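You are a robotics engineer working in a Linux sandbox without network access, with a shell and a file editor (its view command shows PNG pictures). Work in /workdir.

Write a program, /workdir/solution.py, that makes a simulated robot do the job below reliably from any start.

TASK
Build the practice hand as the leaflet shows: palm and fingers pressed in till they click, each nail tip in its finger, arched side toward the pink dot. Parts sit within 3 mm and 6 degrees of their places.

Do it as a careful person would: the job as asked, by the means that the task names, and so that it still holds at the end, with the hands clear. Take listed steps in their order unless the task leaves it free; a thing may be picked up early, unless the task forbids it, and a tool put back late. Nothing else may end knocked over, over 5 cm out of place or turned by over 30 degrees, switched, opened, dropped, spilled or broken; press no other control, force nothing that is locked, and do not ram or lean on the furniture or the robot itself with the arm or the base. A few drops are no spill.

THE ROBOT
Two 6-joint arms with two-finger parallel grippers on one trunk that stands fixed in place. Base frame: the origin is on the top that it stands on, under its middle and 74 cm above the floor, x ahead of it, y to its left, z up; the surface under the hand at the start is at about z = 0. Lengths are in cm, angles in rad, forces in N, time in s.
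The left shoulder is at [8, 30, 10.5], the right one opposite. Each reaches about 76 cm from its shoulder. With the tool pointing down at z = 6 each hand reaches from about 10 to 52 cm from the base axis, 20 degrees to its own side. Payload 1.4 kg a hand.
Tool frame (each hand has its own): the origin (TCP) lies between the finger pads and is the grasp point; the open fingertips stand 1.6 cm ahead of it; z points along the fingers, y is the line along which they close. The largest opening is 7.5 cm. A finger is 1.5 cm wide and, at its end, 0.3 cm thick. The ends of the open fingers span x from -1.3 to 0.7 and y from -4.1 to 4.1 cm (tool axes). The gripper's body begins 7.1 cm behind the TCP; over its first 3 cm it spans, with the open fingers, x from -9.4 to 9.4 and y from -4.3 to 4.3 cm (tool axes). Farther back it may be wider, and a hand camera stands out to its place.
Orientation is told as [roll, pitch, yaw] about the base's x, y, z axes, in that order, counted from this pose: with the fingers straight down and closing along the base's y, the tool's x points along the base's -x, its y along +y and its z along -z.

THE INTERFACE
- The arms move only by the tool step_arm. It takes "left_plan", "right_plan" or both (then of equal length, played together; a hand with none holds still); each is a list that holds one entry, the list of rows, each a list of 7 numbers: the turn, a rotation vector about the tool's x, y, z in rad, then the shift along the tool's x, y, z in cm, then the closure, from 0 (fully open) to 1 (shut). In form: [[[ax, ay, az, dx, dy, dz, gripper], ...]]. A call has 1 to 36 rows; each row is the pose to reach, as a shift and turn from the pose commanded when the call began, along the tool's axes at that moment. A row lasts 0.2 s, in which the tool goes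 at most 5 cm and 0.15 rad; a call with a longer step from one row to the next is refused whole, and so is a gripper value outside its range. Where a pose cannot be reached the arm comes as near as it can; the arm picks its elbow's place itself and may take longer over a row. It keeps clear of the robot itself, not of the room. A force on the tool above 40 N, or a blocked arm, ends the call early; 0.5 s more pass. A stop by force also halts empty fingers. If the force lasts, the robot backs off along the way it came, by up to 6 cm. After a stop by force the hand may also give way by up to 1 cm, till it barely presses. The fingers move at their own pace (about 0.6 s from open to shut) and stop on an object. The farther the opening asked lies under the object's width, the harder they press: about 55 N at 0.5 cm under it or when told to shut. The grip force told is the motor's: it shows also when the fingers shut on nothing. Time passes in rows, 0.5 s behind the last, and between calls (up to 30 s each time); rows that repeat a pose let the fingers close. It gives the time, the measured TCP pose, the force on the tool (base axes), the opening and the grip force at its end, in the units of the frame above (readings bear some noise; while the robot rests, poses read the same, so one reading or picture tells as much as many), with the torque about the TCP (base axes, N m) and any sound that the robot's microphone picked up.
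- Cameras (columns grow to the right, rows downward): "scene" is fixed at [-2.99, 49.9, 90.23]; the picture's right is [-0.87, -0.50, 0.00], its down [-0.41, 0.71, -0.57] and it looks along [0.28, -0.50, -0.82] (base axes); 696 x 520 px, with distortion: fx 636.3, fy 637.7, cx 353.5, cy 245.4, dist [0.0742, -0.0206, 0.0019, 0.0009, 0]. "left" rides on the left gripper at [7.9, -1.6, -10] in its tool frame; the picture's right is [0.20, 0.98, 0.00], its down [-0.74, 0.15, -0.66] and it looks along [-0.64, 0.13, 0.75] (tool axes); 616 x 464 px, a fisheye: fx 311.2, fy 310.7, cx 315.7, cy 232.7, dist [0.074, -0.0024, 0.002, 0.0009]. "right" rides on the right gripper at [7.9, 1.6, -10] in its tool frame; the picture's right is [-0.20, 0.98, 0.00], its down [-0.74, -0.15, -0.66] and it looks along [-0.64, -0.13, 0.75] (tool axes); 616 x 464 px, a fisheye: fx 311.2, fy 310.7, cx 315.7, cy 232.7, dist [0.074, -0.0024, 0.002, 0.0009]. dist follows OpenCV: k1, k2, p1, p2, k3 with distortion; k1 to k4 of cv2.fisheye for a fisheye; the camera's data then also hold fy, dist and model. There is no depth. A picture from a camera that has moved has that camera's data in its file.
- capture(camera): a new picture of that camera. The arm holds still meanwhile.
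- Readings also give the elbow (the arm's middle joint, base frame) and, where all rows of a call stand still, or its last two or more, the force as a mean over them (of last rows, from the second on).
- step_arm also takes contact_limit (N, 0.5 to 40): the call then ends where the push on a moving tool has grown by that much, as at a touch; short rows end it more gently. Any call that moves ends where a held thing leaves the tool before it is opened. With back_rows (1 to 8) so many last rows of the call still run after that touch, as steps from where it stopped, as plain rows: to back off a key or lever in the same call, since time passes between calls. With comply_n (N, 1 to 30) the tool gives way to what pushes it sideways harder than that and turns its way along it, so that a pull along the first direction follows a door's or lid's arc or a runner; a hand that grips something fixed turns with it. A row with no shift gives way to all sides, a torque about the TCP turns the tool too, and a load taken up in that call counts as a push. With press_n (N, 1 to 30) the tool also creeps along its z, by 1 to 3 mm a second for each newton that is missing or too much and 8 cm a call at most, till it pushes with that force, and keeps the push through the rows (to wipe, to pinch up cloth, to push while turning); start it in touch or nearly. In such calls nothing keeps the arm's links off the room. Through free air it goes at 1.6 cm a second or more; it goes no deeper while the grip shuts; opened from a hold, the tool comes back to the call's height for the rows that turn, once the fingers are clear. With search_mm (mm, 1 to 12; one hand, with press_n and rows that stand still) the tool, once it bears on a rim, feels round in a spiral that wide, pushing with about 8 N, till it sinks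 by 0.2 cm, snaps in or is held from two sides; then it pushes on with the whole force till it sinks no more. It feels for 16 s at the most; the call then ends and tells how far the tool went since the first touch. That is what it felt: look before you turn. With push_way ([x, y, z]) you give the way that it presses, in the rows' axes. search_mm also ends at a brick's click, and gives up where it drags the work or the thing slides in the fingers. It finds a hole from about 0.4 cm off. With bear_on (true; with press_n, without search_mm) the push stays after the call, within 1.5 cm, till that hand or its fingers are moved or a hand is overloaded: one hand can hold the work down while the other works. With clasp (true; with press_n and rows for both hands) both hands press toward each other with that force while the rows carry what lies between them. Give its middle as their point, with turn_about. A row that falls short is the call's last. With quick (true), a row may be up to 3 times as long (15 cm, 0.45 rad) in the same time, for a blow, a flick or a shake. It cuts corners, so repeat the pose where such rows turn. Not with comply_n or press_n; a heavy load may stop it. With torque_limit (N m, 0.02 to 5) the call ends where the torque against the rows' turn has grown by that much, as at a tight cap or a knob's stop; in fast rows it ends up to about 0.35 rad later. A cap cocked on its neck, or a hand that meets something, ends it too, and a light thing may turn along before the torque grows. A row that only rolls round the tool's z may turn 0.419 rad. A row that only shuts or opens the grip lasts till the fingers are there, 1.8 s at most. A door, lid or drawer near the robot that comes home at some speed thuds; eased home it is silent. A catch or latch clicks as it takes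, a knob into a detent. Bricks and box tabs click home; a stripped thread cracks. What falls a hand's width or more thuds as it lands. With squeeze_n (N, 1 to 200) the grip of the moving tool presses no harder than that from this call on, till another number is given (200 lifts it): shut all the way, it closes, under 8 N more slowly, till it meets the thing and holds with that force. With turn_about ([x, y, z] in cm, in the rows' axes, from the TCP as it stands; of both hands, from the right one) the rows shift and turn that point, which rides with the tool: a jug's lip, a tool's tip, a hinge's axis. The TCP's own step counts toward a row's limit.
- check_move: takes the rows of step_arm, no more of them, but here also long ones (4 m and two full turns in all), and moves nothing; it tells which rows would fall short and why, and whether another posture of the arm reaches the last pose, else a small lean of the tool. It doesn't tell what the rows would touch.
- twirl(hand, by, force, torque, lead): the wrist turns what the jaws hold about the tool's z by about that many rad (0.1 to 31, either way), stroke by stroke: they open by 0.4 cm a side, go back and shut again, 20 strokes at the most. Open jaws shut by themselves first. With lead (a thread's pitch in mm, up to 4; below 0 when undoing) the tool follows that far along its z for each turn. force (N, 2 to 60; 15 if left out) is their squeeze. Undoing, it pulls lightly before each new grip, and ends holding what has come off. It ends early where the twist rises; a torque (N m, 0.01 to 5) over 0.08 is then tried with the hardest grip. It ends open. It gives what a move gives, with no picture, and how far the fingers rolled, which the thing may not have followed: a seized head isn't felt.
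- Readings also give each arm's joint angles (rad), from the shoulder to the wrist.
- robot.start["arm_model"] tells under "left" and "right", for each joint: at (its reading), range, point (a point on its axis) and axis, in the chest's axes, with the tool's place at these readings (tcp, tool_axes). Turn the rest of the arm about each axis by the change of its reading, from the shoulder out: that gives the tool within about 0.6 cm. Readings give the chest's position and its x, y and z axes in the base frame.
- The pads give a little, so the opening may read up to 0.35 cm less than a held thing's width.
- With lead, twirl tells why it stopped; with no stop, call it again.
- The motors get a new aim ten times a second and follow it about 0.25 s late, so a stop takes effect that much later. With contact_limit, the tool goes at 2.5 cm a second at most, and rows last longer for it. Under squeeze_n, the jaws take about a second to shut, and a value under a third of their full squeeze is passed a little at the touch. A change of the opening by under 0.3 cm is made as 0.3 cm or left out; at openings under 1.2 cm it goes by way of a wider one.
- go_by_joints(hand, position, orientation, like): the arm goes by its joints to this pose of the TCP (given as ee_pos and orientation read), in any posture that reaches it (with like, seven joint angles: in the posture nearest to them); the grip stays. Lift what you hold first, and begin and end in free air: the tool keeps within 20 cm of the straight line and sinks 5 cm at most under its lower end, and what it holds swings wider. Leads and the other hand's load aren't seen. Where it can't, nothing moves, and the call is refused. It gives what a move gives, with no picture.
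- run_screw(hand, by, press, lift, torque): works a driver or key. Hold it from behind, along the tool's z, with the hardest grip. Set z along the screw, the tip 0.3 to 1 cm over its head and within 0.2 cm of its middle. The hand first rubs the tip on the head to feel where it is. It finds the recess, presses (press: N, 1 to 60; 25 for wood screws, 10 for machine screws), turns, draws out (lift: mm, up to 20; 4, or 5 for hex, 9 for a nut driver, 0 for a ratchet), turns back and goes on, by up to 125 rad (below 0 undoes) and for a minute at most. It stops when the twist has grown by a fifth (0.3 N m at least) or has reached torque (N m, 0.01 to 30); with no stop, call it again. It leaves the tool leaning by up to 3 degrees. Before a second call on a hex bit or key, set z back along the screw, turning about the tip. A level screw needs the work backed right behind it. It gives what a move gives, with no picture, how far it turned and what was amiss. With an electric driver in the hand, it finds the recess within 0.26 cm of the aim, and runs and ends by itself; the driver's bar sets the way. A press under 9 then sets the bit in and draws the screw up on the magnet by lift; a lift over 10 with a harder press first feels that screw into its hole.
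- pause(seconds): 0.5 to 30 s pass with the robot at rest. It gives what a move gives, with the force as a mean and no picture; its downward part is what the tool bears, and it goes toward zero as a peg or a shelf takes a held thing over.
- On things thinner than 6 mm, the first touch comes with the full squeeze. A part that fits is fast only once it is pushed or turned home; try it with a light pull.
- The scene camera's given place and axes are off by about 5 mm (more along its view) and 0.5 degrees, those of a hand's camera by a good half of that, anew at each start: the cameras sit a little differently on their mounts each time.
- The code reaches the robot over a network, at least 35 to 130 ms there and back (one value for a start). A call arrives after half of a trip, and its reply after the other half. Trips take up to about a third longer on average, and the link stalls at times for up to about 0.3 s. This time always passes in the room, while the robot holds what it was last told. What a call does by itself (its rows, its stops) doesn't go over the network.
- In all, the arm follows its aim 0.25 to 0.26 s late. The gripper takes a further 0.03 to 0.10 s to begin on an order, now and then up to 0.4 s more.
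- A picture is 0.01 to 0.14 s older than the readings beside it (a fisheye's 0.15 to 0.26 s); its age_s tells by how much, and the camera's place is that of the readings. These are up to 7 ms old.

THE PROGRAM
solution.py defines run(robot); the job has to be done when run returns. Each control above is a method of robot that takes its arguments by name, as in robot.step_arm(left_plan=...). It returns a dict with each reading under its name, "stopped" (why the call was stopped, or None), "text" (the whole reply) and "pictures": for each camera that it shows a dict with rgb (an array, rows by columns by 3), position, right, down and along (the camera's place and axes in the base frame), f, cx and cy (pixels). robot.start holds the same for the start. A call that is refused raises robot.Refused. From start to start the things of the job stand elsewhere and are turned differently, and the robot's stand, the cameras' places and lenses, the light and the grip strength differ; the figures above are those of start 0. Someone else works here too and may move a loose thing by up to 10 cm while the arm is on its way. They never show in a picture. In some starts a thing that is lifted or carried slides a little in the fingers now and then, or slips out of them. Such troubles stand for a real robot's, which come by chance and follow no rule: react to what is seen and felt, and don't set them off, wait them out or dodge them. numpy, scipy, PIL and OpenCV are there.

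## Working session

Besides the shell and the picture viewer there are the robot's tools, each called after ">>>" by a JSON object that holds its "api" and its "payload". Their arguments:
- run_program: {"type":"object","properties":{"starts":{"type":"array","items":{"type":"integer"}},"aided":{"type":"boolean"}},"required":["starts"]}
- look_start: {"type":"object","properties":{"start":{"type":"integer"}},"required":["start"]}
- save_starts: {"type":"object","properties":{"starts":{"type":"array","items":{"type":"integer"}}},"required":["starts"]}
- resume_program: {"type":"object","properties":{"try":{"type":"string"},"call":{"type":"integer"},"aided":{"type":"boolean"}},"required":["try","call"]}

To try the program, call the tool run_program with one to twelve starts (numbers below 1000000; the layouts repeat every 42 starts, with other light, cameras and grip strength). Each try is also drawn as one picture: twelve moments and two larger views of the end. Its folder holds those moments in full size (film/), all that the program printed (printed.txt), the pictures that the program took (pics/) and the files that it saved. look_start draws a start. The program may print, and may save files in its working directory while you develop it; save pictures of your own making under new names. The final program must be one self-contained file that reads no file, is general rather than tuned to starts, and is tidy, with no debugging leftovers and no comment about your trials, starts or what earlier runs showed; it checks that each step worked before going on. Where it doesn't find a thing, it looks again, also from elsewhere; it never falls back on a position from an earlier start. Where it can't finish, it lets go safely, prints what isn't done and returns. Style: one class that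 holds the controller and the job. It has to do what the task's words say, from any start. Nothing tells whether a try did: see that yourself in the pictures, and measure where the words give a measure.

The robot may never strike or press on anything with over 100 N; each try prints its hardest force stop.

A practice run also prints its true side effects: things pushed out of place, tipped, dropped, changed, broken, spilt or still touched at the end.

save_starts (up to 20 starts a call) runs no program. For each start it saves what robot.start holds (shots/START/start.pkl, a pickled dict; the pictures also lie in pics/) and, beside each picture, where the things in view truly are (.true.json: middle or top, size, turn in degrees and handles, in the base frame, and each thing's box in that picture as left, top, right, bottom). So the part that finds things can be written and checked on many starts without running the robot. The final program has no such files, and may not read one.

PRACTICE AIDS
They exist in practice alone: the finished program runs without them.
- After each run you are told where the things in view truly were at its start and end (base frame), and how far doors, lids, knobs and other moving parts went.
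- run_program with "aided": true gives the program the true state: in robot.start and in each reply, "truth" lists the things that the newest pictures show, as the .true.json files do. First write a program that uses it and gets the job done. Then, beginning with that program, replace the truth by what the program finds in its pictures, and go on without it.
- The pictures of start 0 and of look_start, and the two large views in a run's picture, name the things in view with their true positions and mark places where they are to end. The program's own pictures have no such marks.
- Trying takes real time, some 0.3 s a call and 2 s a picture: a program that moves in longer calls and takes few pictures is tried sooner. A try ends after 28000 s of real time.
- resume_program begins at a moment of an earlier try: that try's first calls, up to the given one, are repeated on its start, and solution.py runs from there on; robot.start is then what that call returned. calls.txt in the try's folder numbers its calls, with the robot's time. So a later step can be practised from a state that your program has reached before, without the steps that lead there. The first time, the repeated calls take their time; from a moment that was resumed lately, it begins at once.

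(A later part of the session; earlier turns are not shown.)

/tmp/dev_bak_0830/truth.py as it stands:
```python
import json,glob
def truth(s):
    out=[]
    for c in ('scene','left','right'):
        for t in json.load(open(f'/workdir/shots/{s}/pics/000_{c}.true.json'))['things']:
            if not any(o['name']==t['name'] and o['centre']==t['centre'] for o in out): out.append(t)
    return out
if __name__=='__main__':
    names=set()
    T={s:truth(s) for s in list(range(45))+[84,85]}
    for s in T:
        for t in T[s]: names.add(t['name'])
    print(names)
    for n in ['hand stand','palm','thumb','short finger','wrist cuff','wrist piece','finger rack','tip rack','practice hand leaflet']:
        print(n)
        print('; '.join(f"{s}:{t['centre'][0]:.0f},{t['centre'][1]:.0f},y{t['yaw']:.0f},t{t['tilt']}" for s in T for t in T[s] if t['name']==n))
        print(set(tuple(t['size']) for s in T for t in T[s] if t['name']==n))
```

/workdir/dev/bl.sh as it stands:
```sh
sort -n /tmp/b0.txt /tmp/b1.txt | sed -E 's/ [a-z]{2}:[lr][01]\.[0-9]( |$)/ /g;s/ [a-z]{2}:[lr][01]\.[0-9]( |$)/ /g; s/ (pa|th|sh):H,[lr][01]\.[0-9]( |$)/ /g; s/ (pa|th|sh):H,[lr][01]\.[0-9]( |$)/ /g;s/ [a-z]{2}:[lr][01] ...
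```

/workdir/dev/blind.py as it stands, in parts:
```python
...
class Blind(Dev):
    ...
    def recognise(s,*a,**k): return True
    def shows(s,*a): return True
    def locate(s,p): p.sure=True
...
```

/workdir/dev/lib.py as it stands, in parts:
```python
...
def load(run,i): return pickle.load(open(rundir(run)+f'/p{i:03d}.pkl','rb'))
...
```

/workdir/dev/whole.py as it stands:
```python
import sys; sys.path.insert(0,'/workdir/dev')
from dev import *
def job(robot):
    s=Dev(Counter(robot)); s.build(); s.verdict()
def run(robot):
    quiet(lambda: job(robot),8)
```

```bash
cd /workdir/dev; sed -i 's/    def shows(s,\*a): return True/    def shows(s,*a): return True\n    def check_roll(s,p): pass/' blind.py; export OMP_NUM_THREADS=1 OPENBLAS_NUM_THREADS=1; (python blind.py 2 20 0 4 6 8 10 12 14 16 18 22 24 26 28 30 32 34 36 38 40 > /tmp/b0.txt 2>&1 &); timeout 570 python blind.py 17 1 3 5 7 9 11 13 15 19 21 23 25 27 29 31 33 35 37 39 41 > /tmp/b1.txt 2>&1; bash bl.sh
```

```text
0 cu:l0.9,noeye wr:l0.5,noeye pa:H,r2.0 mi:r1.8,LIMIT-0.02 1103/20
1 cu:r1.0,noeye wr:l0.5,noeye th:H,r2.3 sh:H,H,r1.3 1181/34
2 cu:l0.9,noeye wr:l0.5,noeye pa:S,H,r0.6 sh:S,H,l2.2 1179/48
3 cu:l1.1,noeye wr:l0.5,noeye sh:S,H,r1.0 1126/38
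4 cu:l0.9,noeye wr:l0.5,noeye sh:H,H,r1.3 pu:H,H,r1.2 1216/28
5 cu:r0.9,noeye pa:S,H,r1.5 ri:H,H,l2.0 sh:H,H,r1.7 pu:rE1.2 te:rE1.6 bl:rE2.6 1273/27
6 cu:r1.0,noeye wr:l0.5,noeye pa:S,H,r1.7 th:S,H,H,r2.3 sh:S,H,r1.3 1250/42
7 cu:? mi:r2.5,LIMIT-0.01 ri:r2.2 re:lE0.8 pu:r2.0,LIMIT-0.02 ye:lE1.1 1041/21
8 cu:l1.0,noeye wr:r0.5,noeye ri:r2.3 th:H,H,r0.9 sh:H,H,r1.0 1186/20
9 cu:r0.9,noeye wr:l0.4,noeye pa:H,r0.6,noeye th:H,l0.6,noeye sh:H,l2.2 1110/36
10 cu:r0.9,noeye mi:r2.1 ri:r2.1 sh:H,H,r1.1 pu:rE1.3 ye:rE1.2 bl:rE2.7,noeye 1140/19
11 cu:r1.0,noeye wr:r0.5,noeye mi:H,H,r0.9 ri:H,H,r1.1 sh:H,H,r1.0 pu:H,H,r1.3 bl:H,H,r1.9 1466/32
12 cu:l0.9,noeye wr:l0.5,noeye 1116/29
13 cu:l1.0,noeye wr:l0.5,noeye pa:H,r3.1,noeye mi:r4.0,LIMIT-0.04 ri:r3.7,LIMIT-0.04,push2.7 th:H,H,l0.6 sh:H,H,r3.4 re:lE0.8 pu:lE1.2 ye:lE1.1 te:lE1.6 bl:lE2.7 1221/27
14 cu:l0.9,noeye wr:l0.5,noeye pa:S,H,r0.4 th:H,H,l0.6 pu:H,H,r1.1 1275/41
15 cu:l0.9,noeye wr:l0.5,noeye pa:H,r2.3 mi:r2.5 ri:r2.2 re:lE0.8 pu:r2.0 ye:lE1.1 1126/26
16 cu:l0.9,noeye wr:l0.5,noeye pa:H,r1.5,noeye mi:r2.5,LIMIT-0.03 ri:r2.2 sh:H,l2.5 re:lE0.8 pu:r2.0 ye:lE1.2 1091/18
17 cu:r0.9,noeye sh:H,H,r1.0 1154/27
18 cu:l1.0,noeye wr:l0.6,noeye mi:H,H,r1.2 ri:H,H,r1.2 pu:H,H,r1.2 1346/27
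19 cu:l0.9,noeye wr:l0.5,noeye mi:r1.5,LIMIT-0.06 1104/21
20 wr:l0.4,noeye pa:S,H,l0.3 sh:H,l2.2 pu:H,H,r1.0 1181/26
21 cu:l1.0,noeye wr:l0.6,noeye pa:S,H,H,r0.4 th:? sh:H,H,r1.0 1098/19
22 cu:r1.0,noeye sh:H,H,r1.2 te:lE1.8 1160/24
23 cu:l0.9,noeye wr:l0.5,noeye pa:H,r1.5,noeye mi:r2.5,LIMIT-0.03 ri:r2.1 sh:S,H,r1.8 re:lE0.8 pu:H,H,r2.0 ye:lE1.1 bl:lE2.7 1208/37
24 cu:l1.0,noeye mi:r2.1 th:H,H,r0.9 sh:H,H,r1.0 pu:H,H,r1.2 bl:H,H,r1.4 1327/20
25 cu:r1.0,noeye wr:l0.5,noeye pa:S,H,r0.9 mi:r1.5,LIMIT-0.03 sh:H,l2.3 1123/18
26 cu:l0.9,noeye wr:l0.5,noeye th:L,H,l0.5 sh:H,l2.3 te:lE2.0 bl:l2.7 1194/27
27 cu:l0.9,noeye 1087/21
28 cu:r1.0,noeye pa:S,H,r0.7 mi:H,H,r1.2 ri:H,H,r1.2 th:H,H,r0.9 sh:H,H,r1.0 1405/27
29 cu:l1.0,noeye wr:l0.5,noeye sh:H,l2.3 bl:l2.7 1121/19
30 cu:l1.0,noeye wr:l0.5,noeye 1095/27
31 cu:l0.9,noeye wr:l0.6,noeye th:H,H,l0.5 sh:H,l2.3 1146/20
32 cu:r0.9,noeye wr:? pu:H,H,r1.1 1121/29
33 cu:l0.9,noeye wr:l0.5,noeye mi:r1.5,LIMIT-0.06 ri:r2.7 th:? 1006/18
34 cu:l0.9,noeye wr:l0.5,noeye pa:S,H,r1.5 mi:r2.5 ri:r2.1 th:H,H,l0.5 sh:H,l2.5 re:lE0.8 pu:r2.0 ye:lE1.1 1184/22
35 wr:l0.5,noeye sh:H,H,r1.2 1155/25
36 cu:l0.9,noeye th:S,H,l0.6 sh:H,H,l2.2 1174/29
37 cu:r1.0,noeye wr:l0.5,noeye in:l0.7,noeye sh:S,H,r1.3 1123/32
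39 cu:l0.9,noeye wr:l0.5,noeye th:L,H,l0.5 1161/28
41 cu:l1.0,noeye wr:l0.5,noeye pa:S,H,r0.7 pu:H,H,r1.2 bl:rE3.2 1208/20
```

```bash
cd /workdir; cp dev/whole.py solution.py; df -h /workdir | tail -1; du -sh runs
```

```text
/dev/vda        252G  9.9G   72G  13% /
8.1G	runs
```

>>> {"api": "run_program", "payload": {"starts": [86,87,92,93,89,105,109,112,118,125], "aided": true}}

```text
start 86: the program ran to its end; ended at 1566 s after 761 calls; force stops 0; side effects: none; picture: runs/037_start86/film.png
truly, at the start (base frame, cm): wrist cuff middle [30.5, 12.2, 0.5], turned -114.0 degrees; wrist piece middle [30.5, 23.8, 1.5], turned 114.0 degrees; yellow nail tip middle [23.6, -16.5, 2.2], turned -92.0 degrees; purple nail tip middle [23.1, -30.1, 2.2], turned -92.0 degrees; teal nail tip middle [23.5, -19.9, 2.2], turned -92.0 degrees; blue nail tip middle [23.3, -26.7, 2.2], turned -92.0 degrees; red nail tip middle [23.4, -23.3, 2.2], turned -92.0 degrees; palm middle [10.3, 15.5, 1.7], turned -6.0 degrees; long finger middle [45.3, -23.1, 5.3], turned -85.0 degrees; medium finger middle [44.3, -10.5, 4.8], turned -85.0 degrees; medium finger middle [45.0, -18.9, 4.8], turned -85.0 degrees; short finger middle [47.2, 3.3, 0.9], turned 84.0 degrees; thumb middle [34.4, -42.9, 0.9], turned 104.0 degrees; finger rack middle [44.7, -14.7, 0.9], turned -85.0 degrees; practice hand leaflet middle [60.3, -30.6, 13.3], turned -89.0 degrees; tip rack middle [23.4, -23.3, 0.7], turned -92.0 degrees
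truly, at the end (base frame, cm): wrist cuff middle [31.0, 0.0, 1.9], turned -89.0 degrees; wrist piece middle [31.0, 0.0, 3.9], turned 91.0 degrees; yellow nail tip middle [30.7, 1.1, 21.1], turned -92.0 degrees; purple nail tip middle [30.7, 3.3, 20.0], turned -89.0 degrees; teal nail tip middle [30.7, -1.1, 20.0], turned -93.0 degrees; blue nail tip middle [30.7, -3.3, 18.5], turned -92.0 degrees; red nail tip middle [30.7, 7.1, 14.7], turned -90.0 degrees; palm middle [31.0, 1.3, 9.4], turned -90.0 degrees; long finger middle [31.0, 1.1, 16.9], turned -90.0 degrees; medium finger middle [31.0, 3.3, 16.4], turned -91.0 degrees; medium finger middle [31.0, -1.1, 16.4], turned -90.0 degrees; short finger middle [31.0, -3.3, 15.6], turned -90.0 degrees; thumb middle [31.0, 6.6, 11.8], turned -90.0 degrees; tip rack middle [23.5, -23.4, 0.7], turned -93.0 degrees; practice hand leaflet middle [60.3, -30.6, 13.3], turned -89.0 degrees
short finger: the short finger is turned another way
The hand is built.
END cuf:0,0,0/1 wri:0,0,0/1 pal:0,0,0/0 ind:0,0,1/-1 mid:0,0,0/0 rin:0,0,1/0 thu:-0,0,0/0 sho:0,0,0/0 red:0,0,
== checkpoint blue nail: call 740 t=1521

start 87: the program ran to its end; ended at 1604 s after 807 calls; force stops 0; side effects: none; picture: runs/037_start87/film.png
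truly, at the start (base frame, cm): wrist cuff middle [22.5, 25.0, 0.5], turned 179.0 degrees; wrist piece middle [48.0, 8.5, 1.5], turned 176.0 degrees; yellow nail tip middle [30.5, -16.0, 2.2], turned -113.0 degrees; purple nail tip middle [25.3, -28.5, 2.2], turned -113.0 degrees; teal nail tip middle [29.2, -19.1, 2.2], turned -113.0 degrees; blue nail tip middle [26.6, -25.4, 2.2], turned -113.0 degrees; red nail tip middle [27.9, -22.2, 2.2], turned -113.0 degrees; palm middle [45.3, 30.4, 1.7], turned 107.0 degrees; long finger middle [43.1, -28.0, 5.3], turned -79.0 degrees; medium finger middle [40.7, -15.6, 4.8], turned -79.0 degrees; medium finger middle [42.3, -23.9, 4.8], turned -79.0 degrees; short finger middle [46.9, 4.0, 0.9], turned 70.0 degrees; thumb middle [34.7, 24.3, 0.9], turned -87.0 degrees; finger rack middle [41.5, -19.7, 0.9], turned -79.0 degrees; tip rack middle [27.9, -22.2, 0.7], turned -113.0 degrees; practice hand leaflet middle [60.5, -27.1, 13.3], turned -96.0 degrees
truly, at the end (base frame, cm): wrist cuff middle [31.0, 5.0, 1.9], turned 90.0 degrees; wrist piece middle [31.0, 5.0, 3.9], turned 91.0 degrees; yellow nail tip middle [30.7, 6.1, 21.1], turned -90.0 degrees; purple nail tip middle [30.7, 8.3, 20.0], turned -89.0 degrees; teal nail tip middle [30.7, 3.9, 20.0], turned -90.0 degrees; blue nail tip middle [30.7, 1.7, 18.5], turned -93.0 degrees; red nail tip middle [30.7, 12.1, 14.7], turned -91.0 degrees; palm middle [31.0, 6.3, 9.4], turned -89.0 degrees; long finger middle [31.0, 6.1, 16.9], turned -89.0 degrees; medium finger middle [31.0, 8.3, 16.4], turned -90.0 degrees; medium finger middle [31.0, 3.9, 16.4], turned -90.0 degrees; short finger middle [31.1, 1.7, 15.6], turned -90.0 degrees; thumb middle [31.0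, 11.5, 11.8], turned -91.0 degrees; tip rack middle [28.0, -22.7, 0.7], turned -113.0 degrees; finger rack middle [41.6, -19.7, 0.9], turned -79.0 degrees; practice hand leaflet middle [60.6, -27.2, 13.3], turned -96.0 degrees
The hand is built.
END cuf:0,0,0/0 wri:0,0,0/1 pal:0,0,0/1 ind:-0,0,1/0 mid:0,0,0/1 rin:0,0,1/0 thu:1,0,0/-1 sho:0,1,0/0 red:0,0,
== checkpoint blue nail: call 788 t=1561

start 92: the program ran to its end; ended at 1542 s after 777 calls; force stops 0; side effects: none; picture: runs/037_start92/film.png
truly, at the start (base frame, cm): wrist cuff middle [29.5, 32.9, 0.5], turned 168.0 degrees; wrist piece middle [9.5, 14.3, 1.5], turned -92.0 degrees; yellow nail tip middle [21.4, -15.1, 2.2], turned -72.0 degrees; purple nail tip middle [25.5, -28.1, 2.2], turned -72.0 degrees; teal nail tip middle [22.4, -18.4, 2.2], turned -72.0 degrees; blue nail tip middle [24.5, -24.8, 2.2], turned -72.0 degrees; red nail tip middle [23.5, -21.6, 2.2], turned -72.0 degrees; palm middle [49.4, 19.7, 1.7], turned 39.0 degrees; long finger middle [51.2, -33.3, 5.3], turned -74.0 degrees; medium finger middle [47.7, -21.2, 4.8], turned -74.0 degrees; medium finger middle [50.1, -29.3, 4.8], turned -74.0 degrees; short finger middle [38.7, -27.1, 0.9], turned -55.0 degrees; thumb middle [48.9, 3.6, 0.9], turned -98.0 degrees; finger rack middle [48.9, -25.2, 0.9], turned -74.0 degrees; tip rack middle [23.5, -21.6, 0.7], turned -72.0 degrees; practice hand leaflet middle [67.4, -29.5, 13.3], turned -87.0 degrees
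truly, at the end (base frame, cm): wrist cuff middle [36.0, -5.0, 1.9], turned 91.0 degrees; wrist piece middle [36.0, -5.0, 3.9], turned -90.0 degrees; yellow nail tip middle [35.7, -3.9, 21.1], turned -90.0 degrees; purple nail tip middle [35.7, -1.7, 20.0], turned -89.0 degrees; teal nail tip middle [35.7, -6.1, 20.0], turned -92.0 degrees; blue nail tip middle [35.6, -8.3, 18.5], turned -90.0 degrees; red nail tip middle [35.7, 2.1, 14.7], turned -89.0 degrees; palm middle [36.0, -3.7, 9.4], turned -90.0 degrees; long finger middle [36.0, -3.9, 16.9], turned -91.0 degrees; medium finger middle [36.0, -1.7, 16.4], turned -91.0 degrees; medium finger middle [36.0, -6.1, 16.4], turned -91.0 degrees; short finger middle [36.0, -8.3, 15.6], turned -90.0 degrees; thumb middle [36.0, 1.5, 11.8], turned -89.0 degrees; tip rack middle [23.8, -21.9, 0.7], turned -71.0 degrees; finger rack middle [48.9, -25.2, 0.9], turned -74.0 degrees
The hand is built.
END cuf:0,0,0/1 wri:0,0,0/0 pal:0,0,0/0 ind:0,0,1/-1 mid:0,0,0/-1 rin:-0,0,1/-1 thu:1,0,0/1 sho:0,0,0/0 red:0,
== checkpoint blue nail: call 756 t=1497

start 93: the program ran to its end; ended at 1341 s after 675 calls; force stops 0; side effects: none; picture: runs/037_start93/film.png
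truly, at the start (base frame, cm): wrist cuff middle [9.1, -7.8, 0.5], turned 13.0 degrees; wrist piece middle [17.3, 12.2, 1.5], turned 130.0 degrees; yellow nail tip middle [19.3, -9.9, 2.2], turned -89.0 degrees; purple nail tip middle [19.7, -23.5, 2.2], turned -89.0 degrees; teal nail tip middle [19.4, -13.3, 2.2], turned -89.0 degrees; blue nail tip middle [19.6, -20.1, 2.2], turned -89.0 degrees; red nail tip middle [19.5, -16.7, 2.2], turned -89.0 degrees; palm middle [34.7, 23.6, 1.7], turned 171.0 degrees; long finger middle [29.1, -33.6, 5.3], turned -98.0 degrees; medium finger middle [30.8, -21.1, 4.8], turned -98.0 degrees; medium finger middle [29.7, -29.5, 4.8], turned -98.0 degrees; short finger middle [2.5, -16.3, 0.9], turned -107.0 degrees; thumb middle [36.8, 4.1, 0.9], turned -177.0 degrees; practice hand leaflet middle [51.7, -31.3, 13.3], turned -76.0 degrees; finger rack middle [30.2, -25.3, 0.9], turned -98.0 degrees; tip rack middle [19.5, -16.7, 0.7], turned -89.0 degrees
truly, at the end (base frame, cm): yellow nail tip middle [25.7, 1.2, 21.1], turned -94.0 degrees; purple nail tip middle [25.7, 3.3, 20.0], turned -92.0 degrees; teal nail tip middle [25.7, -1.1, 20.0], turned -93.0 degrees; blue nail tip middle [25.5, -3.2, 18.5], turned -91.0 degrees; red nail tip middle [25.8, 7.1, 14.7], turned -90.0 degrees; palm middle [26.0, 1.3, 9.4], turned -91.0 degrees; long finger middle [26.0, 1.1, 16.9], turned -91.0 degrees; medium finger middle [26.0, 3.3, 16.4], turned -91.0 degrees; medium finger middle [26.0, -1.1, 16.4], turned -91.0 degrees; short finger middle [26.0, -3.3, 15.6], turned -91.0 degrees; thumb middle [26.1, 6.6, 11.8], turned -90.0 degrees; practice hand leaflet middle [51.7, -31.3, 13.3], turned -76.0 degrees; finger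 rack middle [30.3, -25.3, 0.9], turned -97.0 degrees; tip rack middle [19.6, -16.5, 0.7], turned -89.0 degrees
The hand is built.
END cuf:0,0,0/0 wri:0,0,0/1 pal:0,0,0/-1 ind:0,0,1/-1 mid:0,0,0/-1 rin:0,0,1/-1 thu:-0,1,0/0 sho:0,0,0/-1 red:
== checkpoint blue nail: call 654 t=1292

start 89: the program ran to its end; ended at 1857 s after 954 calls; force stops 0; side effects: none; picture: runs/037_start89/film.png
truly, at the start (base frame, cm): wrist cuff middle [4.1, 11.6, 0.5], turned 76.0 degrees; wrist piece middle [10.9, -7.1, 1.5], turned -6.0 degrees; yellow nail tip middle [36.3, -20.6, 2.2], turned -19.0 degrees; purple nail tip middle [49.2, -25.0, 2.2], turned -19.0 degrees; teal nail tip middle [39.5, -21.7, 2.2], turned -19.0 degrees; blue nail tip middle [46.0, -23.9, 2.2], turned -19.0 degrees; red nail tip middle [42.7, -22.8, 2.2], turned -19.0 degrees; palm middle [14.7, 7.4, 1.7], turned 30.0 degrees; long finger middle [53.4, -19.5, 5.3], turned -52.0 degrees; medium finger middle [45.6, -9.6, 4.8], turned -52.0 degrees; medium finger middle [50.8, -16.2, 4.8], turned -52.0 degrees; short finger middle [61.7, -12.8, 0.9], turned 105.0 degrees; thumb middle [46.6, 6.7, 0.9], turned -142.0 degrees; tip rack middle [42.7, -22.8, 0.7], turned -19.0 degrees; finger rack middle [48.2, -12.9, 0.9], turned -52.0 degrees; hand stand middle [29.0, 0.7, 3.8], turned -45.0 degrees
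truly, at the end (base frame, cm): wrist cuff middle [29.0, 0.7, 1.9], turned -44.0 degrees; wrist piece middle [29.0, 0.7, 3.9], turned -45.0 degrees; yellow nail tip middle [28.0, 1.3, 21.1], turned -46.0 degrees; purple nail tip middle [26.4, 2.9, 20.0], turned -42.0 degrees; teal nail tip middle [29.5, -0.2, 20.0], turned -48.0 degrees; blue nail tip middle [31.1, -1.9, 18.5], turned -45.0 degrees; red nail tip middle [23.8, 5.5, 14.7], turned -48.0 degrees; palm middle [28.1, 1.6, 9.4], turned -45.0 degrees; long finger middle [28.2, 1.5, 16.9], turned -47.0 degrees; medium finger middle [26.7, 3.1, 16.4], turned -43.0 degrees; medium finger middle [29.8, -0.1, 16.4], turned -49.0 degrees; short finger middle [31.3, -1.6, 15.6], turned -45.0 degrees; thumb middle [24.4, 5.4, 11.8], turned -46.0 degrees; tip rack middle [42.8, -23.2, 0.7], turned -17.0 degrees
cuff: the jaws don't get to the cuff
cuff: the jaws don't get to the cuff
short finger: the jaws didn't close on the short finger
The hand is built.
END cuf:0,0,0/1 wri:0,0,0/0 pal:0,0,0/0 ind:-0,1,1/2 mid:-0,0,0/-2 rin:0,0,1/-4 thu:-0,1,0/-1 sho:-0,0,0/0 red
== checkpoint blue nail: call 933 t=1810

start 105: the program ran to its end; ended at 1660 s after 816 calls; force stops 0; side effects: none; picture: runs/037_start105/film.png
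truly, at the start (base frame, cm): wrist cuff middle [28.1, 26.9, 0.5], turned -57.0 degrees; wrist piece middle [39.3, 14.4, 1.5], turned -149.0 degrees; yellow nail tip middle [24.3, -16.6, 2.2], turned -93.0 degrees; purple nail tip middle [23.5, -30.1, 2.2], turned -93.0 degrees; teal nail tip middle [24.1, -20.0, 2.2], turned -93.0 degrees; blue nail tip middle [23.7, -26.7, 2.2], turned -93.0 degrees; red nail tip middle [23.9, -23.3, 2.2], turned -93.0 degrees; palm middle [57.3, 7.0, 1.7], turned 69.0 degrees; long finger middle [37.0, -36.5, 5.3], turned -95.0 degrees; medium finger middle [38.1, -24.0, 4.8], turned -95.0 degrees; medium finger middle [37.4, -32.4, 4.8], turned -95.0 degrees; short finger middle [49.1, -29.5, 0.9], turned -19.0 degrees; finger rack middle [37.7, -28.2, 0.9], turned -95.0 degrees; tip rack middle [23.9, -23.3, 0.7], turned -93.0 degrees; practice hand leaflet middle [66.1, -26.0, 13.3], turned -104.0 degrees; hand stand middle [36.0, -5.0, 3.8], turned -90.0 degrees
truly, at the end (base frame, cm): wrist cuff middle [36.0, -5.0, 1.9], turned -90.0 degrees; wrist piece middle [36.0, -5.0, 3.9], turned 91.0 degrees; yellow nail tip middle [35.7, -3.9, 21.1], turned -88.0 degrees; purple nail tip middle [35.7, -1.7, 20.0], turned -89.0 degrees; teal nail tip middle [35.7, -6.1, 20.0], turned -92.0 degrees; blue nail tip middle [35.7, -8.3, 18.5], turned -88.0 degrees; red nail tip middle [35.6, 2.1, 14.7], turned -91.0 degrees; palm middle [36.0, -3.7, 9.4], turned -89.0 degrees; long finger middle [36.0, -3.9, 16.9], turned -88.0 degrees; medium finger middle [36.0, -1.7, 16.4], turned -90.0 degrees; medium finger middle [36.0, -6.1, 16.4], turned -90.0 degrees; short finger middle [36.0, -8.3, 15.6], turned -89.0 degrees; thumb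 middle [35.9, 1.5, 11.8], turned -90.0 degrees; finger rack middle [37.7, -28.2, 0.9], turned -95.0 degrees; tip rack middle [23.9, -23.5, 0.7], turned -93.0 degrees
short finger: the short finger is turned another way
short finger: the short finger is turned another way
The hand is built.
END cuf:0,0,0/0 wri:0,0,0/1 pal:0,0,0/1 ind:0,0,1/0 mid:0,0,0/2 rin:-0,0,1/0 thu:1,-1,0/0 sho:0,0,0/1 red:0,-1
== checkpoint blue nail: call 795 t=1618

start 109: the program ran to its end; ended at 1416 s after 706 calls; force stops 0; side effects: none; picture: runs/037_start109/film.png
truly, at the start (base frame, cm): wrist cuff middle [16.5, 16.9, 0.5], turned 121.0 degrees; wrist piece middle [45.4, 19.6, 1.5], turned 5.0 degrees; palm middle [30.1, 39.6, 1.7], turned -15.0 degrees; long finger middle [39.7, -31.0, 5.3], turned -91.0 degrees; medium finger middle [40.0, -18.4, 4.8], turned -91.0 degrees; medium finger middle [39.8, -26.8, 4.8], turned -91.0 degrees; short finger middle [30.0, -30.9, 0.9], turned -21.0 degrees; thumb middle [33.4, -4.3, 0.9], turned -103.0 degrees; finger rack middle [39.9, -22.6, 0.9], turned -91.0 degrees; practice hand leaflet middle [63.9, -26.5, 13.3], turned -101.0 degrees; hand stand middle [36.0, 5.0, 3.8], turned -90.0 degrees; tip rack middle [18.3, -9.2, 0.7], turned -93.0 degrees
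truly, at the end (base frame, cm): wrist cuff middle [36.0, 5.0, 1.9], turned 89.0 degrees; wrist piece middle [36.0, 5.0, 3.9], turned -89.0 degrees; yellow nail tip middle [35.7, 6.1, 21.1], turned -92.0 degrees; purple nail tip middle [35.7, 8.3, 20.0], turned -92.0 degrees; teal nail tip middle [35.7, 3.9, 20.0], turned -89.0 degrees; blue nail tip middle [35.7, 1.7, 18.5], turned -90.0 degrees; red nail tip middle [35.7, 12.1, 14.7], turned -88.0 degrees; palm middle [36.0, 6.3, 9.4], turned -90.0 degrees; long finger middle [36.0, 6.1, 16.9], turned -90.0 degrees; medium finger middle [36.0, 8.3, 16.4], turned -90.0 degrees; medium finger middle [36.0, 3.9, 16.4], turned -90.0 degrees; short finger middle [36.0, 1.7, 15.6], turned -90.0 degrees; thumb middle [36.0, 11.5, 11.8], turned -90.0 degrees; finger rack middle [40.0, -22.5, 0.9], turned -91.0 degrees
The hand is built.
END cuf:0,0,0/-1 wri:0,0,0/1 pal:0,0,0/0 ind:-0,0,1/0 mid:0,0,0/0 rin:0,0,1/0 thu:1,0,0/0 sho:0,0,0/0 red:0,0,
== checkpoint blue nail: call 687 t=1378

start 112: the program ran to its end; ended at 1786 s after 880 calls; force stops 0; side effects: none; picture: runs/037_start112/film.png
truly, at the start (base frame, cm): wrist cuff middle [34.8, 11.8, 0.5], turned -140.0 degrees; wrist piece middle [44.9, 18.1, 1.5], turned -97.0 degrees; yellow nail tip middle [14.8, -13.4, 2.2], turned -59.0 degrees; purple nail tip middle [21.8, -25.1, 2.2], turned -59.0 degrees; blue nail tip middle [20.1, -22.1, 2.2], turned -59.0 degrees; red nail tip middle [18.3, -19.2, 2.2], turned -59.0 degrees; palm middle [50.3, 0.6, 1.7], turned -170.0 degrees; long finger middle [42.1, -41.3, 5.3], turned -85.0 degrees; medium finger middle [40.9, -28.8, 4.8], turned -85.0 degrees; medium finger middle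 [41.7, -37.1, 4.8], turned -85.0 degrees; short finger middle [55.3, -32.7, 0.9], turned -48.0 degrees; thumb middle [51.5, -20.7, 0.9], turned -57.0 degrees; finger rack middle [41.3, -32.9, 0.9], turned -85.0 degrees; tip rack middle [18.3, -19.2, 0.7], turned -59.0 degrees; hand stand middle [36.0, -5.0, 3.8], turned -90.0 degrees; practice hand leaflet middle [71.0, -25.2, 13.3], turned -88.0 degrees
truly, at the end (base frame, cm): wrist cuff middle [36.0, -5.0, 1.9], turned -90.0 degrees; wrist piece middle [36.0, -5.0, 3.9], turned -89.0 degrees; yellow nail tip middle [35.7, -3.9, 21.1], turned -91.0 degrees; purple nail tip middle [35.7, -1.7, 20.0], turned -90.0 degrees; teal nail tip middle [35.7, -6.1, 20.0], turned -89.0 degrees; blue nail tip middle [35.7, -8.3, 18.5], turned -92.0 degrees; red nail tip middle [35.8, 2.1, 14.7], turned -88.0 degrees; palm middle [36.0, -3.7, 9.4], turned -91.0 degrees; long finger middle [36.0, -3.9, 16.9], turned -90.0 degrees; medium finger middle [36.0, -1.7, 16.4], turned -91.0 degrees; medium finger middle [36.0, -6.1, 16.4], turned -90.0 degrees; short finger middle [36.0, -8.3, 15.6], turned -91.0 degrees; thumb middle [36.1, 1.6, 11.8], turned -88.0 degrees; finger rack middle [41.3, -32.9, 0.9], turned -85.0 degrees; tip rack middle [18.3, -19.2, 0.7], turned -60.0 degrees
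The hand is built.
END cuf:0,0,0/0 wri:0,0,0/1 pal:0,0,0/-1 ind:0,0,1/-1 mid:0,0,0/0 rin:-0,0,1/0 thu:-0,1,0/2 sho:0,0,0/-1 red:0
== checkpoint blue nail: call 859 t=1739

start 118: the program ran to its end; ended at 1357 s after 707 calls; force stops 0; side effects: none; picture: runs/037_start118/film.png
truly, at the start (base frame, cm): wrist cuff middle [22.4, 18.6, 0.5], turned 14.0 degrees; wrist piece middle [28.4, 52.2, 1.5], turned -63.0 degrees; palm middle [23.9, 31.8, 1.7], turned -45.0 degrees; long finger middle [41.3, -13.8, 5.3], turned -89.0 degrees; medium finger middle [41.1, -1.2, 4.8], turned -89.0 degrees; medium finger middle [41.2, -9.6, 4.8], turned -89.0 degrees; short finger middle [54.3, -0.9, 0.9], turned -57.0 degrees; thumb middle [54.2, 7.7, 0.9], turned -96.0 degrees; hand stand middle [36.0, 15.0, 3.8], turned -90.0 degrees; finger rack middle [41.2, -5.4, 0.9], turned -89.0 degrees; tip rack middle [25.3, -7.7, 0.7], turned -98.0 degrees; practice hand leaflet middle [70.1, -6.9, 13.3], turned -87.0 degrees
truly, at the end (base frame, cm): wrist cuff middle [36.0, 15.0, 1.9], turned -90.0 degrees; wrist piece middle [36.0, 15.0, 3.9], turned 91.0 degrees; yellow nail tip middle [35.7, 16.1, 21.1], turned -91.0 degrees; purple nail tip middle [35.7, 18.3, 20.0], turned -87.0 degrees; teal nail tip middle [35.7, 13.9, 20.0], turned -91.0 degrees; blue nail tip middle [35.7, 11.7, 18.5], turned -92.0 degrees; red nail tip middle [35.6, 22.1, 14.7], turned -88.0 degrees; palm middle [36.0, 16.3, 9.4], turned -90.0 degrees; long finger middle [36.0, 16.1, 16.9], turned -90.0 degrees; medium finger middle [36.0, 18.3, 16.4], turned -89.0 degrees; medium finger middle [36.0, 13.9, 16.4], turned -90.0 degrees; short finger middle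 [36.0, 11.7, 15.6], turned -90.0 degrees; thumb middle [36.0, 21.5, 11.8], turned -89.0 degrees; hand stand middle [36.0, 15.0, 3.8], turned -90.0 degrees
The hand is built.
END cuf:0,0,0/0 wri:0,0,0/1 pal:0,0,0/0 ind:0,0,1/1 mid:0,0,0/0 rin:-0,0,1/0 thu:1,0,0/1 sho:0,0,0/0 red:0,-1,
== checkpoint blue nail: call 688 t=1318

start 125: the program ran to its end; ended at 1407 s after 718 calls; force stops 0; side effects: none; picture: runs/037_start125/film.png
truly, at the start (base frame, cm): wrist cuff middle [31.3, 17.0, 0.5], turned 121.0 degrees; wrist piece middle [33.3, 33.0, 1.5], turned -22.0 degrees; yellow nail tip middle [28.1, -16.2, 2.2], turned -79.0 degrees; purple nail tip middle [30.6, -29.5, 2.2], turned -79.0 degrees; teal nail tip middle [28.7, -19.5, 2.2], turned -79.0 degrees; blue nail tip middle [30.0, -26.2, 2.2], turned -79.0 degrees; red nail tip middle [29.4, -22.8, 2.2], turned -79.0 degrees; palm middle [53.3, 23.0, 1.7], turned -135.0 degrees; long finger middle [39.1, -34.0, 5.3], turned -87.0 degrees; medium finger middle [38.5, -21.4, 4.8], turned -87.0 degrees; medium finger middle [38.9, -29.8, 4.8], turned -87.0 degrees; short finger middle [34.2, 7.4, 0.9], turned -97.0 degrees; thumb middle [49.5, -32.1, 0.9], turned -119.0 degrees; finger rack middle [38.7, -25.6, 0.9], turned -87.0 degrees; tip rack middle [29.4, -22.8, 0.7], turned -79.0 degrees; practice hand leaflet middle [69.9, -20.8, 13.3], turned -94.0 degrees
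truly, at the end (base frame, cm): wrist cuff middle [36.0, 0.0, 1.9], turned 90.0 degrees; wrist piece middle [36.0, 0.0, 3.9], turned -90.0 degrees; yellow nail tip middle [35.7, 1.1, 21.1], turned -89.0 degrees; purple nail tip middle [35.5, 3.3, 20.0], turned -89.0 degrees; teal nail tip middle [35.7, -1.1, 20.0], turned -93.0 degrees; blue nail tip middle [35.7, -3.3, 18.5], turned -92.0 degrees; red nail tip middle [35.7, 7.1, 14.7], turned -90.0 degrees; palm middle [36.0, 1.3, 9.4], turned -90.0 degrees; long finger middle [36.0, 1.1, 16.9], turned -90.0 degrees; medium finger middle [36.0, 3.3, 16.4], turned -89.0 degrees; medium finger middle [36.0, -1.1, 16.4], turned -90.0 degrees; short finger middle [36.0, -3.3, 15.6], turned -90.0 degrees; thumb middle [36.0, 6.5, 11.8], turned -90.0 degrees; finger rack middle [38.7, -25.6, 0.9], turned -87.0 degrees; tip rack middle [29.6, -22.9, 0.7], turned -79.0 degrees
The hand is built.
END cuf:0,0,0/0 wri:0,0,0/0 pal:0,0,0/0 ind:0,0,1/1 mid:0,0,0/0 rin:0,0,1/0 thu:1,0,0/0 sho:0,0,0/0 red:0,0,1/
== checkpoint blue nail: call 697 t=1362
```

```bash
cd /workdir; for d in runs/037_*; do echo $d; grep -h '^END' $d/log.txt; grep -h '!' $d/log.txt | grep -v "'snap'\|a snap" | cut -c1-170 | head -8; done
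```

```text
runs/037_start105
END cuf:0,0,0/0 wri:0,0,0/1 pal:0,0,0/1 ind:0,0,1/0 mid:0,0,0/2 rin:-0,0,1/0 thu:1,-1,0/0 sho:0,0,0/1 red:0,-1,1/-1 pur:0,0,1/1 yel:0,0,1/2 tea:-0,0,1/-2 blu:0,0,1/2
runs/037_start109
END cuf:0,0,0/-1 wri:0,0,0/1 pal:0,0,0/0 ind:-0,0,1/0 mid:0,0,0/0 rin:0,0,1/0 thu:1,0,0/0 sho:0,0,0/0 red:0,0,1/2 pur:-0,0,1/-2 yel:0,0,1/-2 tea:0,0,1/1 blu:0,0,1/0
runs/037_start112
END cuf:0,0,0/0 wri:0,0,0/1 pal:0,0,0/-1 ind:0,0,1/-1 mid:0,0,0/0 rin:-0,0,1/0 thu:-0,1,0/2 sho:0,0,0/-1 red:0,1,1/2 pur:0,0,1/0 yel:0,0,1/-1 tea:-0,0,1/1 blu:0,0,1/-2
runs/037_start118
END cuf:0,0,0/0 wri:0,0,0/1 pal:0,0,0/0 ind:0,0,1/1 mid:0,0,0/0 rin:-0,0,1/0 thu:1,0,0/1 sho:0,0,0/0 red:0,-1,1/2 pur:0,0,1/3 yel:0,0,1/-1 tea:-0,0,1/-1 blu:0,0,1/-2
      ! 221 step_arm None {'right hand out of reach, approached as far as the arm can': "row 1 (row 1: the arm can't take that pose from this posture; short by 0.0 cm and
runs/037_start125
END cuf:0,0,0/0 wri:0,0,0/0 pal:0,0,0/0 ind:0,0,1/1 mid:0,0,0/0 rin:0,0,1/0 thu:1,0,0/0 sho:0,0,0/0 red:0,0,1/0 pur:0,-2,1/1 yel:0,0,1/1 tea:0,0,1/-3 blu:0,0,1/-2
runs/037_start86
END cuf:0,0,0/1 wri:0,0,0/1 pal:0,0,0/0 ind:0,0,1/-1 mid:0,0,0/0 rin:0,0,1/0 thu:-0,0,0/0 sho:0,0,0/0 red:0,0,1/0 pur:0,0,1/1 yel:-0,0,1/-2 tea:-0,0,1/-3 blu:0,0,1/-2
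runs/037_start87
END cuf:0,0,0/0 wri:0,0,0/1 pal:0,0,0/1 ind:-0,0,1/0 mid:0,0,0/1 rin:0,0,1/0 thu:1,0,0/-1 sho:0,1,0/0 red:0,0,1/-1 pur:-0,0,1/1 yel:0,0,1/0 tea:0,0,1/0 blu:0,0,1/-3
      ! 403 step_arm stopped in row 4 (left hand): the held thing left the tool; the commanded pose is now the measured one {'stopped in row 4 (left hand)': 'the held thi
runs/037_start89
END cuf:0,0,0/1 wri:0,0,0/0 pal:0,0,0/0 ind:-0,1,1/2 mid:-0,0,0/-2 rin:0,0,1/-4 thu:-0,1,0/-1 sho:-0,0,0/0 red:0,0,1/-3 pur:-1,0,1/3 yel:-0,0,1/-1 tea:-1,0,1/-3 blu:0,-0,1/0
      ! 98 step_arm None {'left hand out of reach, approached as far as the arm can': "row 2 (row 2: the arm would meet the robot's body; short by 0.3 cm and 0.0 rad)"}
      ! 101 step_arm None {'left hand out of reach, approached as far as the arm can': "row 3 (row 3: the arm would meet the robot's body; short by 1.0 cm and 0.035 rad)"
      ! 104 step_arm None {'left hand out of reach, approached as far as the arm can': "row 1 (row 1: the arm would meet the robot's body; short by 0.5 cm and 0.017 rad)"
      ! 107 step_arm None {'left hand out of reach, approached as far as the arm can': "row 1 (row 1: the arm would meet the robot's body; short by 0.5 cm and 0.0 rad)"}
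      ! 118 step_arm None {'left hand out of reach, approached as far as the arm can': "row 1 (row 1: the arm would meet the robot's body; short by 0.7 cm and 0.017 rad)"
      ! 121 step_arm None {'left hand out of reach, approached as far as the arm can': "row 2 (row 2: the arm would meet the robot's body; short by 0.9 cm and 0.017 rad)"
      ! 124 step_arm None {'left hand out of reach, approached as far as the arm can': "row 2 (row 2: the arm would meet the robot's body; short by 0.8 cm and 0.017 rad)"
runs/037_start92
END cuf:0,0,0/1 wri:0,0,0/0 pal:0,0,0/0 ind:0,0,1/-1 mid:0,0,0/-1 rin:-0,0,1/-1 thu:1,0,0/1 sho:0,0,0/0 red:0,0,1/1 pur:0,0,1/1 yel:0,0,1/0 tea:-0,0,1/-2 blu:0,-1,1/0
runs/037_start93
END cuf:0,0,0/0 wri:0,0,0/1 pal:0,0,0/-1 ind:0,0,1/-1 mid:0,0,0/-1 rin:0,0,1/-1 thu:-0,1,0/0 sho:0,0,0/-1 red:0,1,1/0 pur:0,0,1/-2 yel:-1,0,1/-4 tea:0,0,1/-3 blu:-1,-2,1/-1
```

View /workdir/runs/037_start89/film.png

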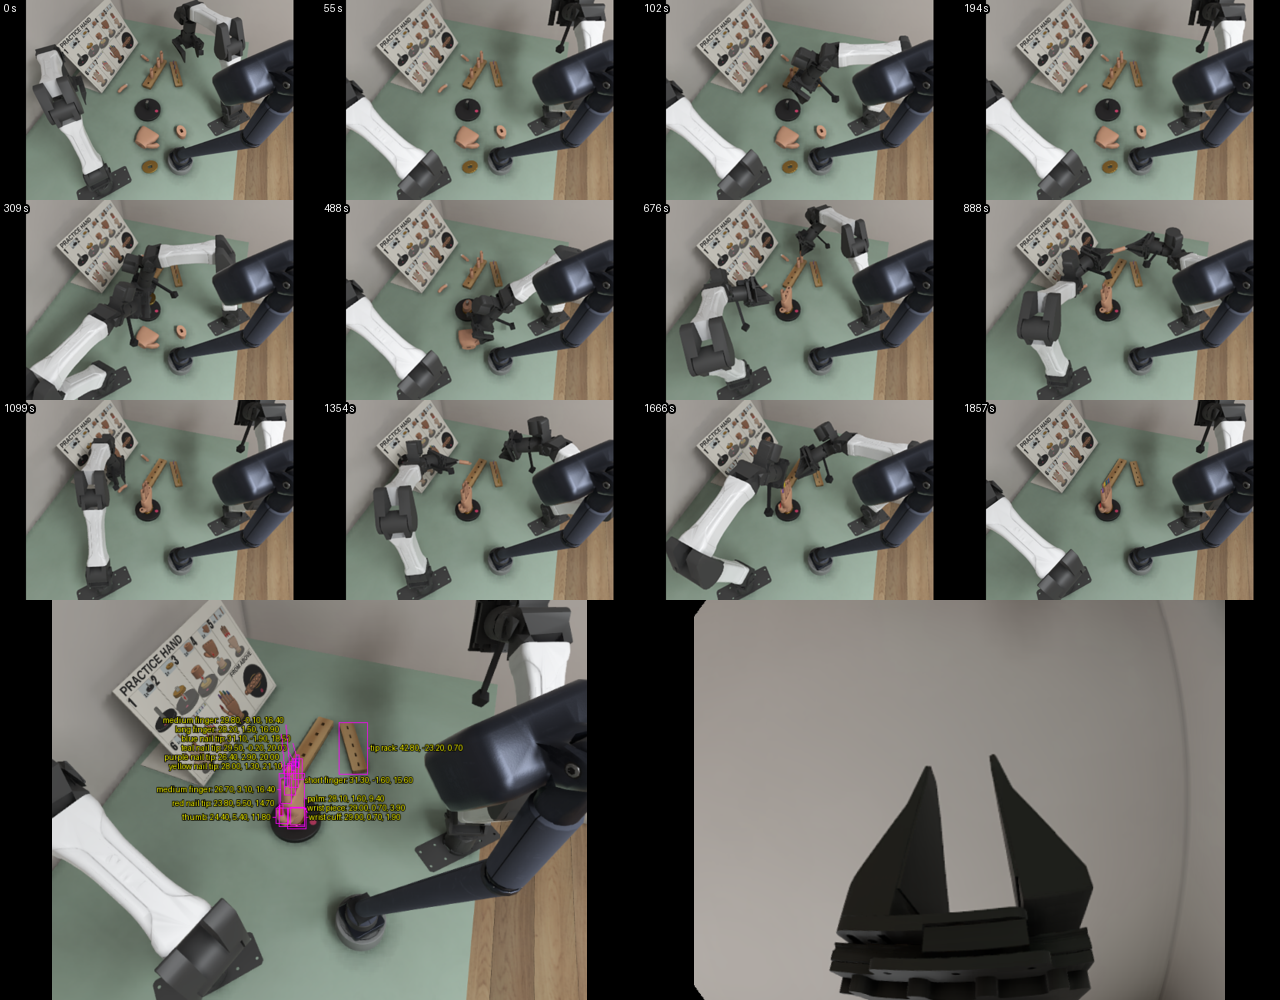

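```bash
cd /workdir/dev; grep -h "released\|TRUE.*nail" ../runs/037_start125/log.txt | tail -15; echo; grep -h "released\|TRUE.*nail" ../runs/037_start93/log.txt | tail -15; cat truth.py; python - <<'E'
import json,glob
f=glob.glob('/workdir/shots/0/pics/*scene*.true.json')[0]
for t in json.load(open(f))[:4] if isinstance(json.load(open(f)),list) else list(json.load(open(f)).items())[:3]: print(t)
E
grep -n -B12 -A8 "held thing left" ../runs/037_start87/log.txt | cut -c1-200
```

```text
   released ( -0.2   0.2   0.2|-0.5 -0.3 -0.2) []
   TRUE red nail 0,0,1/0 stand [36.0, 0.0] -90.0
   released ( -0.1   0.1   0.0| 5.0 -0.8 -0.8) []
   TRUE purple nail 0,-1,1/2 stand [36.0, 0.0] -90.0
   released ( -0.2  -0.1  -0.4|-1.0 -0.1  0.6) []
   TRUE yellow nail 0,0,1/1 stand [36.0, 0.0] -90.0
   released ( -0.4  -0.2   0.1|-1.0  0.8 -1.3) []
   TRUE teal nail 0,0,1/-3 stand [36.0, 0.0] -90.0
   released (  0.0  -0.2   0.2|-1.2  0.2 -1.5) []
   TRUE blue nail 0,0,1/-2 stand [36.0, 0.0] -90.0
   released ( -0.2   0.0   0.1| 0.0 -0.6 -0.3) []
   released ( -0.2  -0.0  -0.7| 0.9 -0.2 -0.9) []
   released ( -0.4   0.2   0.3| 0.1 -0.3  1.2) []
   released ( -0.0   0.0  -0.2|-0.3 -0.1 -0.6) []
   released (  0.2   0.0  -0.2|-0.3  0.4 -0.2) []

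   released ( -0.3   0.3  -0.0|-0.4 -0.0  0.3) []
   TRUE red nail 0,1,1/0 stand [26.0, 0.0] -90.0
   released ( -0.3   0.0  -0.1|-1.1 -0.1  0.0) []
   TRUE purple nail 0,1,1/0 stand [26.0, 0.0] -90.0
   released ( -0.3  -0.0   0.0|-0.7 -0.2 -0.2) []
   TRUE yellow nail 0,0,1/-4 stand [26.0, 0.0] -90.0
   released ( -0.4  -0.2   0.0|-0.9  1.0 -1.2) []
   TRUE teal nail 0,0,1/-3 stand [26.0, 0.0] -90.0
   released ( -0.4   0.3  -0.1| 5.0 -0.2  0.2) []
   TRUE blue nail -1,-2,1/-1 stand [26.0, 0.0] -90.0
   released ( -0.3  -0.0  -0.2| 0.4 -0.3  0.2) []
   released ( -0.3  -0.1   0.1| 0.4 -0.1  0.5) []
   released ( -0.2   0.1  -0.1|-0.2 -0.2 -0.2) []
   released ( -0.0  -0.0  -0.0| 0.2  0.4 -1.3) []
   released ( -0.0  -0.0  -0.7| 0.8 -1.5  0.5) []
import json,glob,os
import numpy as np
def truth(s):
    out=[]
    for c in ('scene','left','right'):
        for t in json.load(open(f'/workdir/shots/{s}/pics/000_{c}.true.json'))['things']:
            if not any(o['name']==t['name'] and o['centre']==t['centre'] for o in out): out.append(t)
    if not any(t['name']=='hand stand' for t in out) and os.path.exists('/workdir/dev/stands.json'):
        p=json.load(open('/workdir/dev/stands.json')).get(str(s%42))
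        if p: out.append(dict(name='hand stand',centre=p+[3.8],yaw=-90))
    return out
('time_s', 0.0)
('things', [{'name': 'wrist cuff', 'centre': [35.6, 35.4, 0.5], 'size': [6.4, 4.8, 1.0], 'yaw': -117.0, 'tilt': 0, 'foot_top_z': [0.0, 1.0], 'box': [146, 403, 192, 442]}, {'name': 'wrist piece', 'centre': [53.6, 34.1, 1.5], 'size': [5.6, 4.0, 3.0], 'yaw': 43.0, 'tilt': 0, 'foot_top_z': [0.0, 3.0], 'box': [55, 340, 99, 370]}, {'name': 'yellow nail tip', 'centre': [18.4, -3.9, 2.2], 'size': [1.2, 0.3, 3.5], 'yaw': -92.0, 'tilt': 0, 'foot_top_z': [0.4, 3.9], 'box': [403, 258, 407, 272]}, {'name': 'purple nail tip', 'centre': [17.8, -17.5, 2.2], 'size': [1.2, 0.3, 3.5], 'yaw': -92.0, 'tilt': 0, 'foot_top_z': [0.4, 3.9], 'box': [443, 203, 448, 216]}, {'name': 'teal nail tip', 'centre': [18.2, -7.3, 2.2], 'size': [1.2, 0.3, 3.5], 'yaw': -92.0, 'tilt': 0, 'foot_top_z': [0.4, 3.9], 'box': [413, 244, 418, 257]}, {'name': 'blue nail tip', 'centre': [17.9, -14.1, 2.2], 'size': [1.2, 0.3, 3.5], 'yaw': -92.0, 'tilt': 0, 'foot_top_z': [0.4, 3.9], 'box': [433, 216, 438, 229]}, {'name': 'red nail tip', 'centre': [18.1, -10.7, 2.2], 'size': [1.2, 0.3, 3.5], 'yaw': -92.0, 'tilt': 0, 'foot_top_z': [0.4, 3.9], 'box': [423, 229, 428, 243]}, {'name': 'palm', 'centre': [21.9, 19.9, 1.7], 'size': [11.6, 4.0, 8.0], 'yaw': -116.0, 'tilt': 94, 'foot_top_z': [-0.6, 4.0], 'box': [313, 338, 357, 393]}, {'name': 'long finger', 'centre': [38.9, -19.7, 5.3], 'size': [1.8, 1.8, 9.4], 'yaw': -103.0, 'tilt': 0, 'foot_top_z': [0.6, 10.0], 'box': [342, 124, 352, 160]}, {'name': 'medium finger', 'centre': [41.7, -7.5, 4.8], 'size': [1.8, 1.8, 8.3], 'yaw': -103.0, 'tilt': 0, 'foot_top_z': [0.6, 8.9], 'box': [290, 167, 304, 200]}, {'name': 'medium finger', 'centre': [39.9, -15.7, 4.8], 'size': [1.8, 1.8, 8.3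], 'yaw': -103.0, 'tilt': 0, 'foot_top_z': [0.6, 8.9], 'box': [326, 141, 337, 173]}, {'name': 'short finger', 'centre': [21.5, 8.3, 0.9], 'size': [1.8, 1.8, 6.8], 'yaw': -76.0, 'tilt': 90, 'foot_top_z': [-0.1, 1.9], 'box': [331, 309, 374, 327]}, {'name': 'thumb', 'centre': [34.0, -32.4, 0.9], 'size': [2.9, 1.8, 6.8], 'yaw': -21.0, 'tilt': 86, 'foot_top_z': [-0.5, 2.3], 'box': [386, 119, 418, 137]}, {'name': 'finger rack', 'centre': [40.8, -11.6, 0.9], 'size': [21.6, 4.8, 1.8], 'yaw': -103.0, 'tilt': 0, 'foot_top_z': [0.0, 1.8], 'box': [263, 148, 364, 231]}, {'name': 'hand stand', 'centre': [36.0, 10.0, 3.8], 'size': [12.4, 12.4, 7.5], 'yaw': -90.0, 'tilt': 0, 'foot_top_z': [0.0, 7.5], 'box': [232, 253, 308, 311]}, {'name': 'practice hand leaflet', 'centre': [61.5, -7.4, 13.3], 'size': [42.0, 19.3, 26.5], 'yaw': -88.0, 'tilt': 0, 'foot_top_z': [0.0, 26.5], 'box': [49, -33, 311, 245]}])
182-      look 81 thumb q0.78 try0 strain 0 l:thum81/157
183-      look 82 thumb q0.78 try0 strain 4 r:thum79/143 l:thum81/158
184-   close_in miss 2.2 [ 0.341  3.386 -1.037]
185-   close_in miss 2.2 [-0.497 -0.748 -0.138]
186-   close_in miss 0 [-0.8    1.23  -0.918]
187-   grasp width 1.74 1.8
188-      look 83 thumb q0.76 try0 strain 8 r:thum76/130 l:thum79/123
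189-held inf 6.8
190-      look 84 thumb q0.72 try0 strain 0 r:thum76/133
191-      look 85 thumb q0.72 try0 strain 1 l:thum74/87 r:thum74/135
192-   close_in miss 2.2 [0.733 0.753 0.206]
193-   close_in miss 0 [-0.105  0.29   0.655]
194:      ! 403 step_arm stopped in row 4 (left hand): the held thing left the tool; the commanded pose is now the measured one {'stopped in row 4 (left hand)': 'the held thing left the tool; the comm
195-   grasp width 0.62 0.72
196-      look 86 thumb q0.72 try0 strain 3 l:thum68/60 r:thum78/132
197-held inf 4.1
198-      look 87 thumb q0.69 try0 strain 0 l:thum76/58
199-      look 88 thumb q0.76 try0 strain 2 r:thum79/143 l:thum75/59
200-   close_in miss 2.2 [-1.239 -2.671 -2.547]
201-   close_in miss 0 [-0.417 -1.144 -0.128]
202-   grasp width 1.78 1.8
```

```bash
cd /workdir/runs/037_start125; ls | grep -v '^[ls][0-9]' | head -30; ls pics | tail -8; ls film | tail -5; tail -3 printed.txt | cut -c1-400
```

```text
c_blue_nail.pkl
c_cuff.pkl
c_index_finger.pkl
c_middle_finger.pkl
c_palm.pkl
c_purple_nail.pkl
c_red_nail.pkl
c_ring_finger.pkl
c_short_finger.pkl
c_survey.pkl
c_teal_nail.pkl
c_thumb.pkl
c_wrist_piece.pkl
c_yellow_nail.pkl
calls.txt
film
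film.png
log.txt
pics
printed.txt
solution.py
767_left.json
767_left.png
772_right.json
772_right.png
775_right.json
775_right.png
777_scene.json
777_scene.png
07_742s.png
08_872s.png
09_1027s.png
10_1273s.png
11_1407s.png
The hand is built.
END cuf:0,0,0/0 wri:0,0,0/0 pal:0,0,0/0 ind:0,0,1/1 mid:0,0,0/0 rin:0,0,1/0 thu:1,0,0/0 sho:0,0,0/0 red:0,0,1/
== checkpoint blue nail: call 697 t=1362
```

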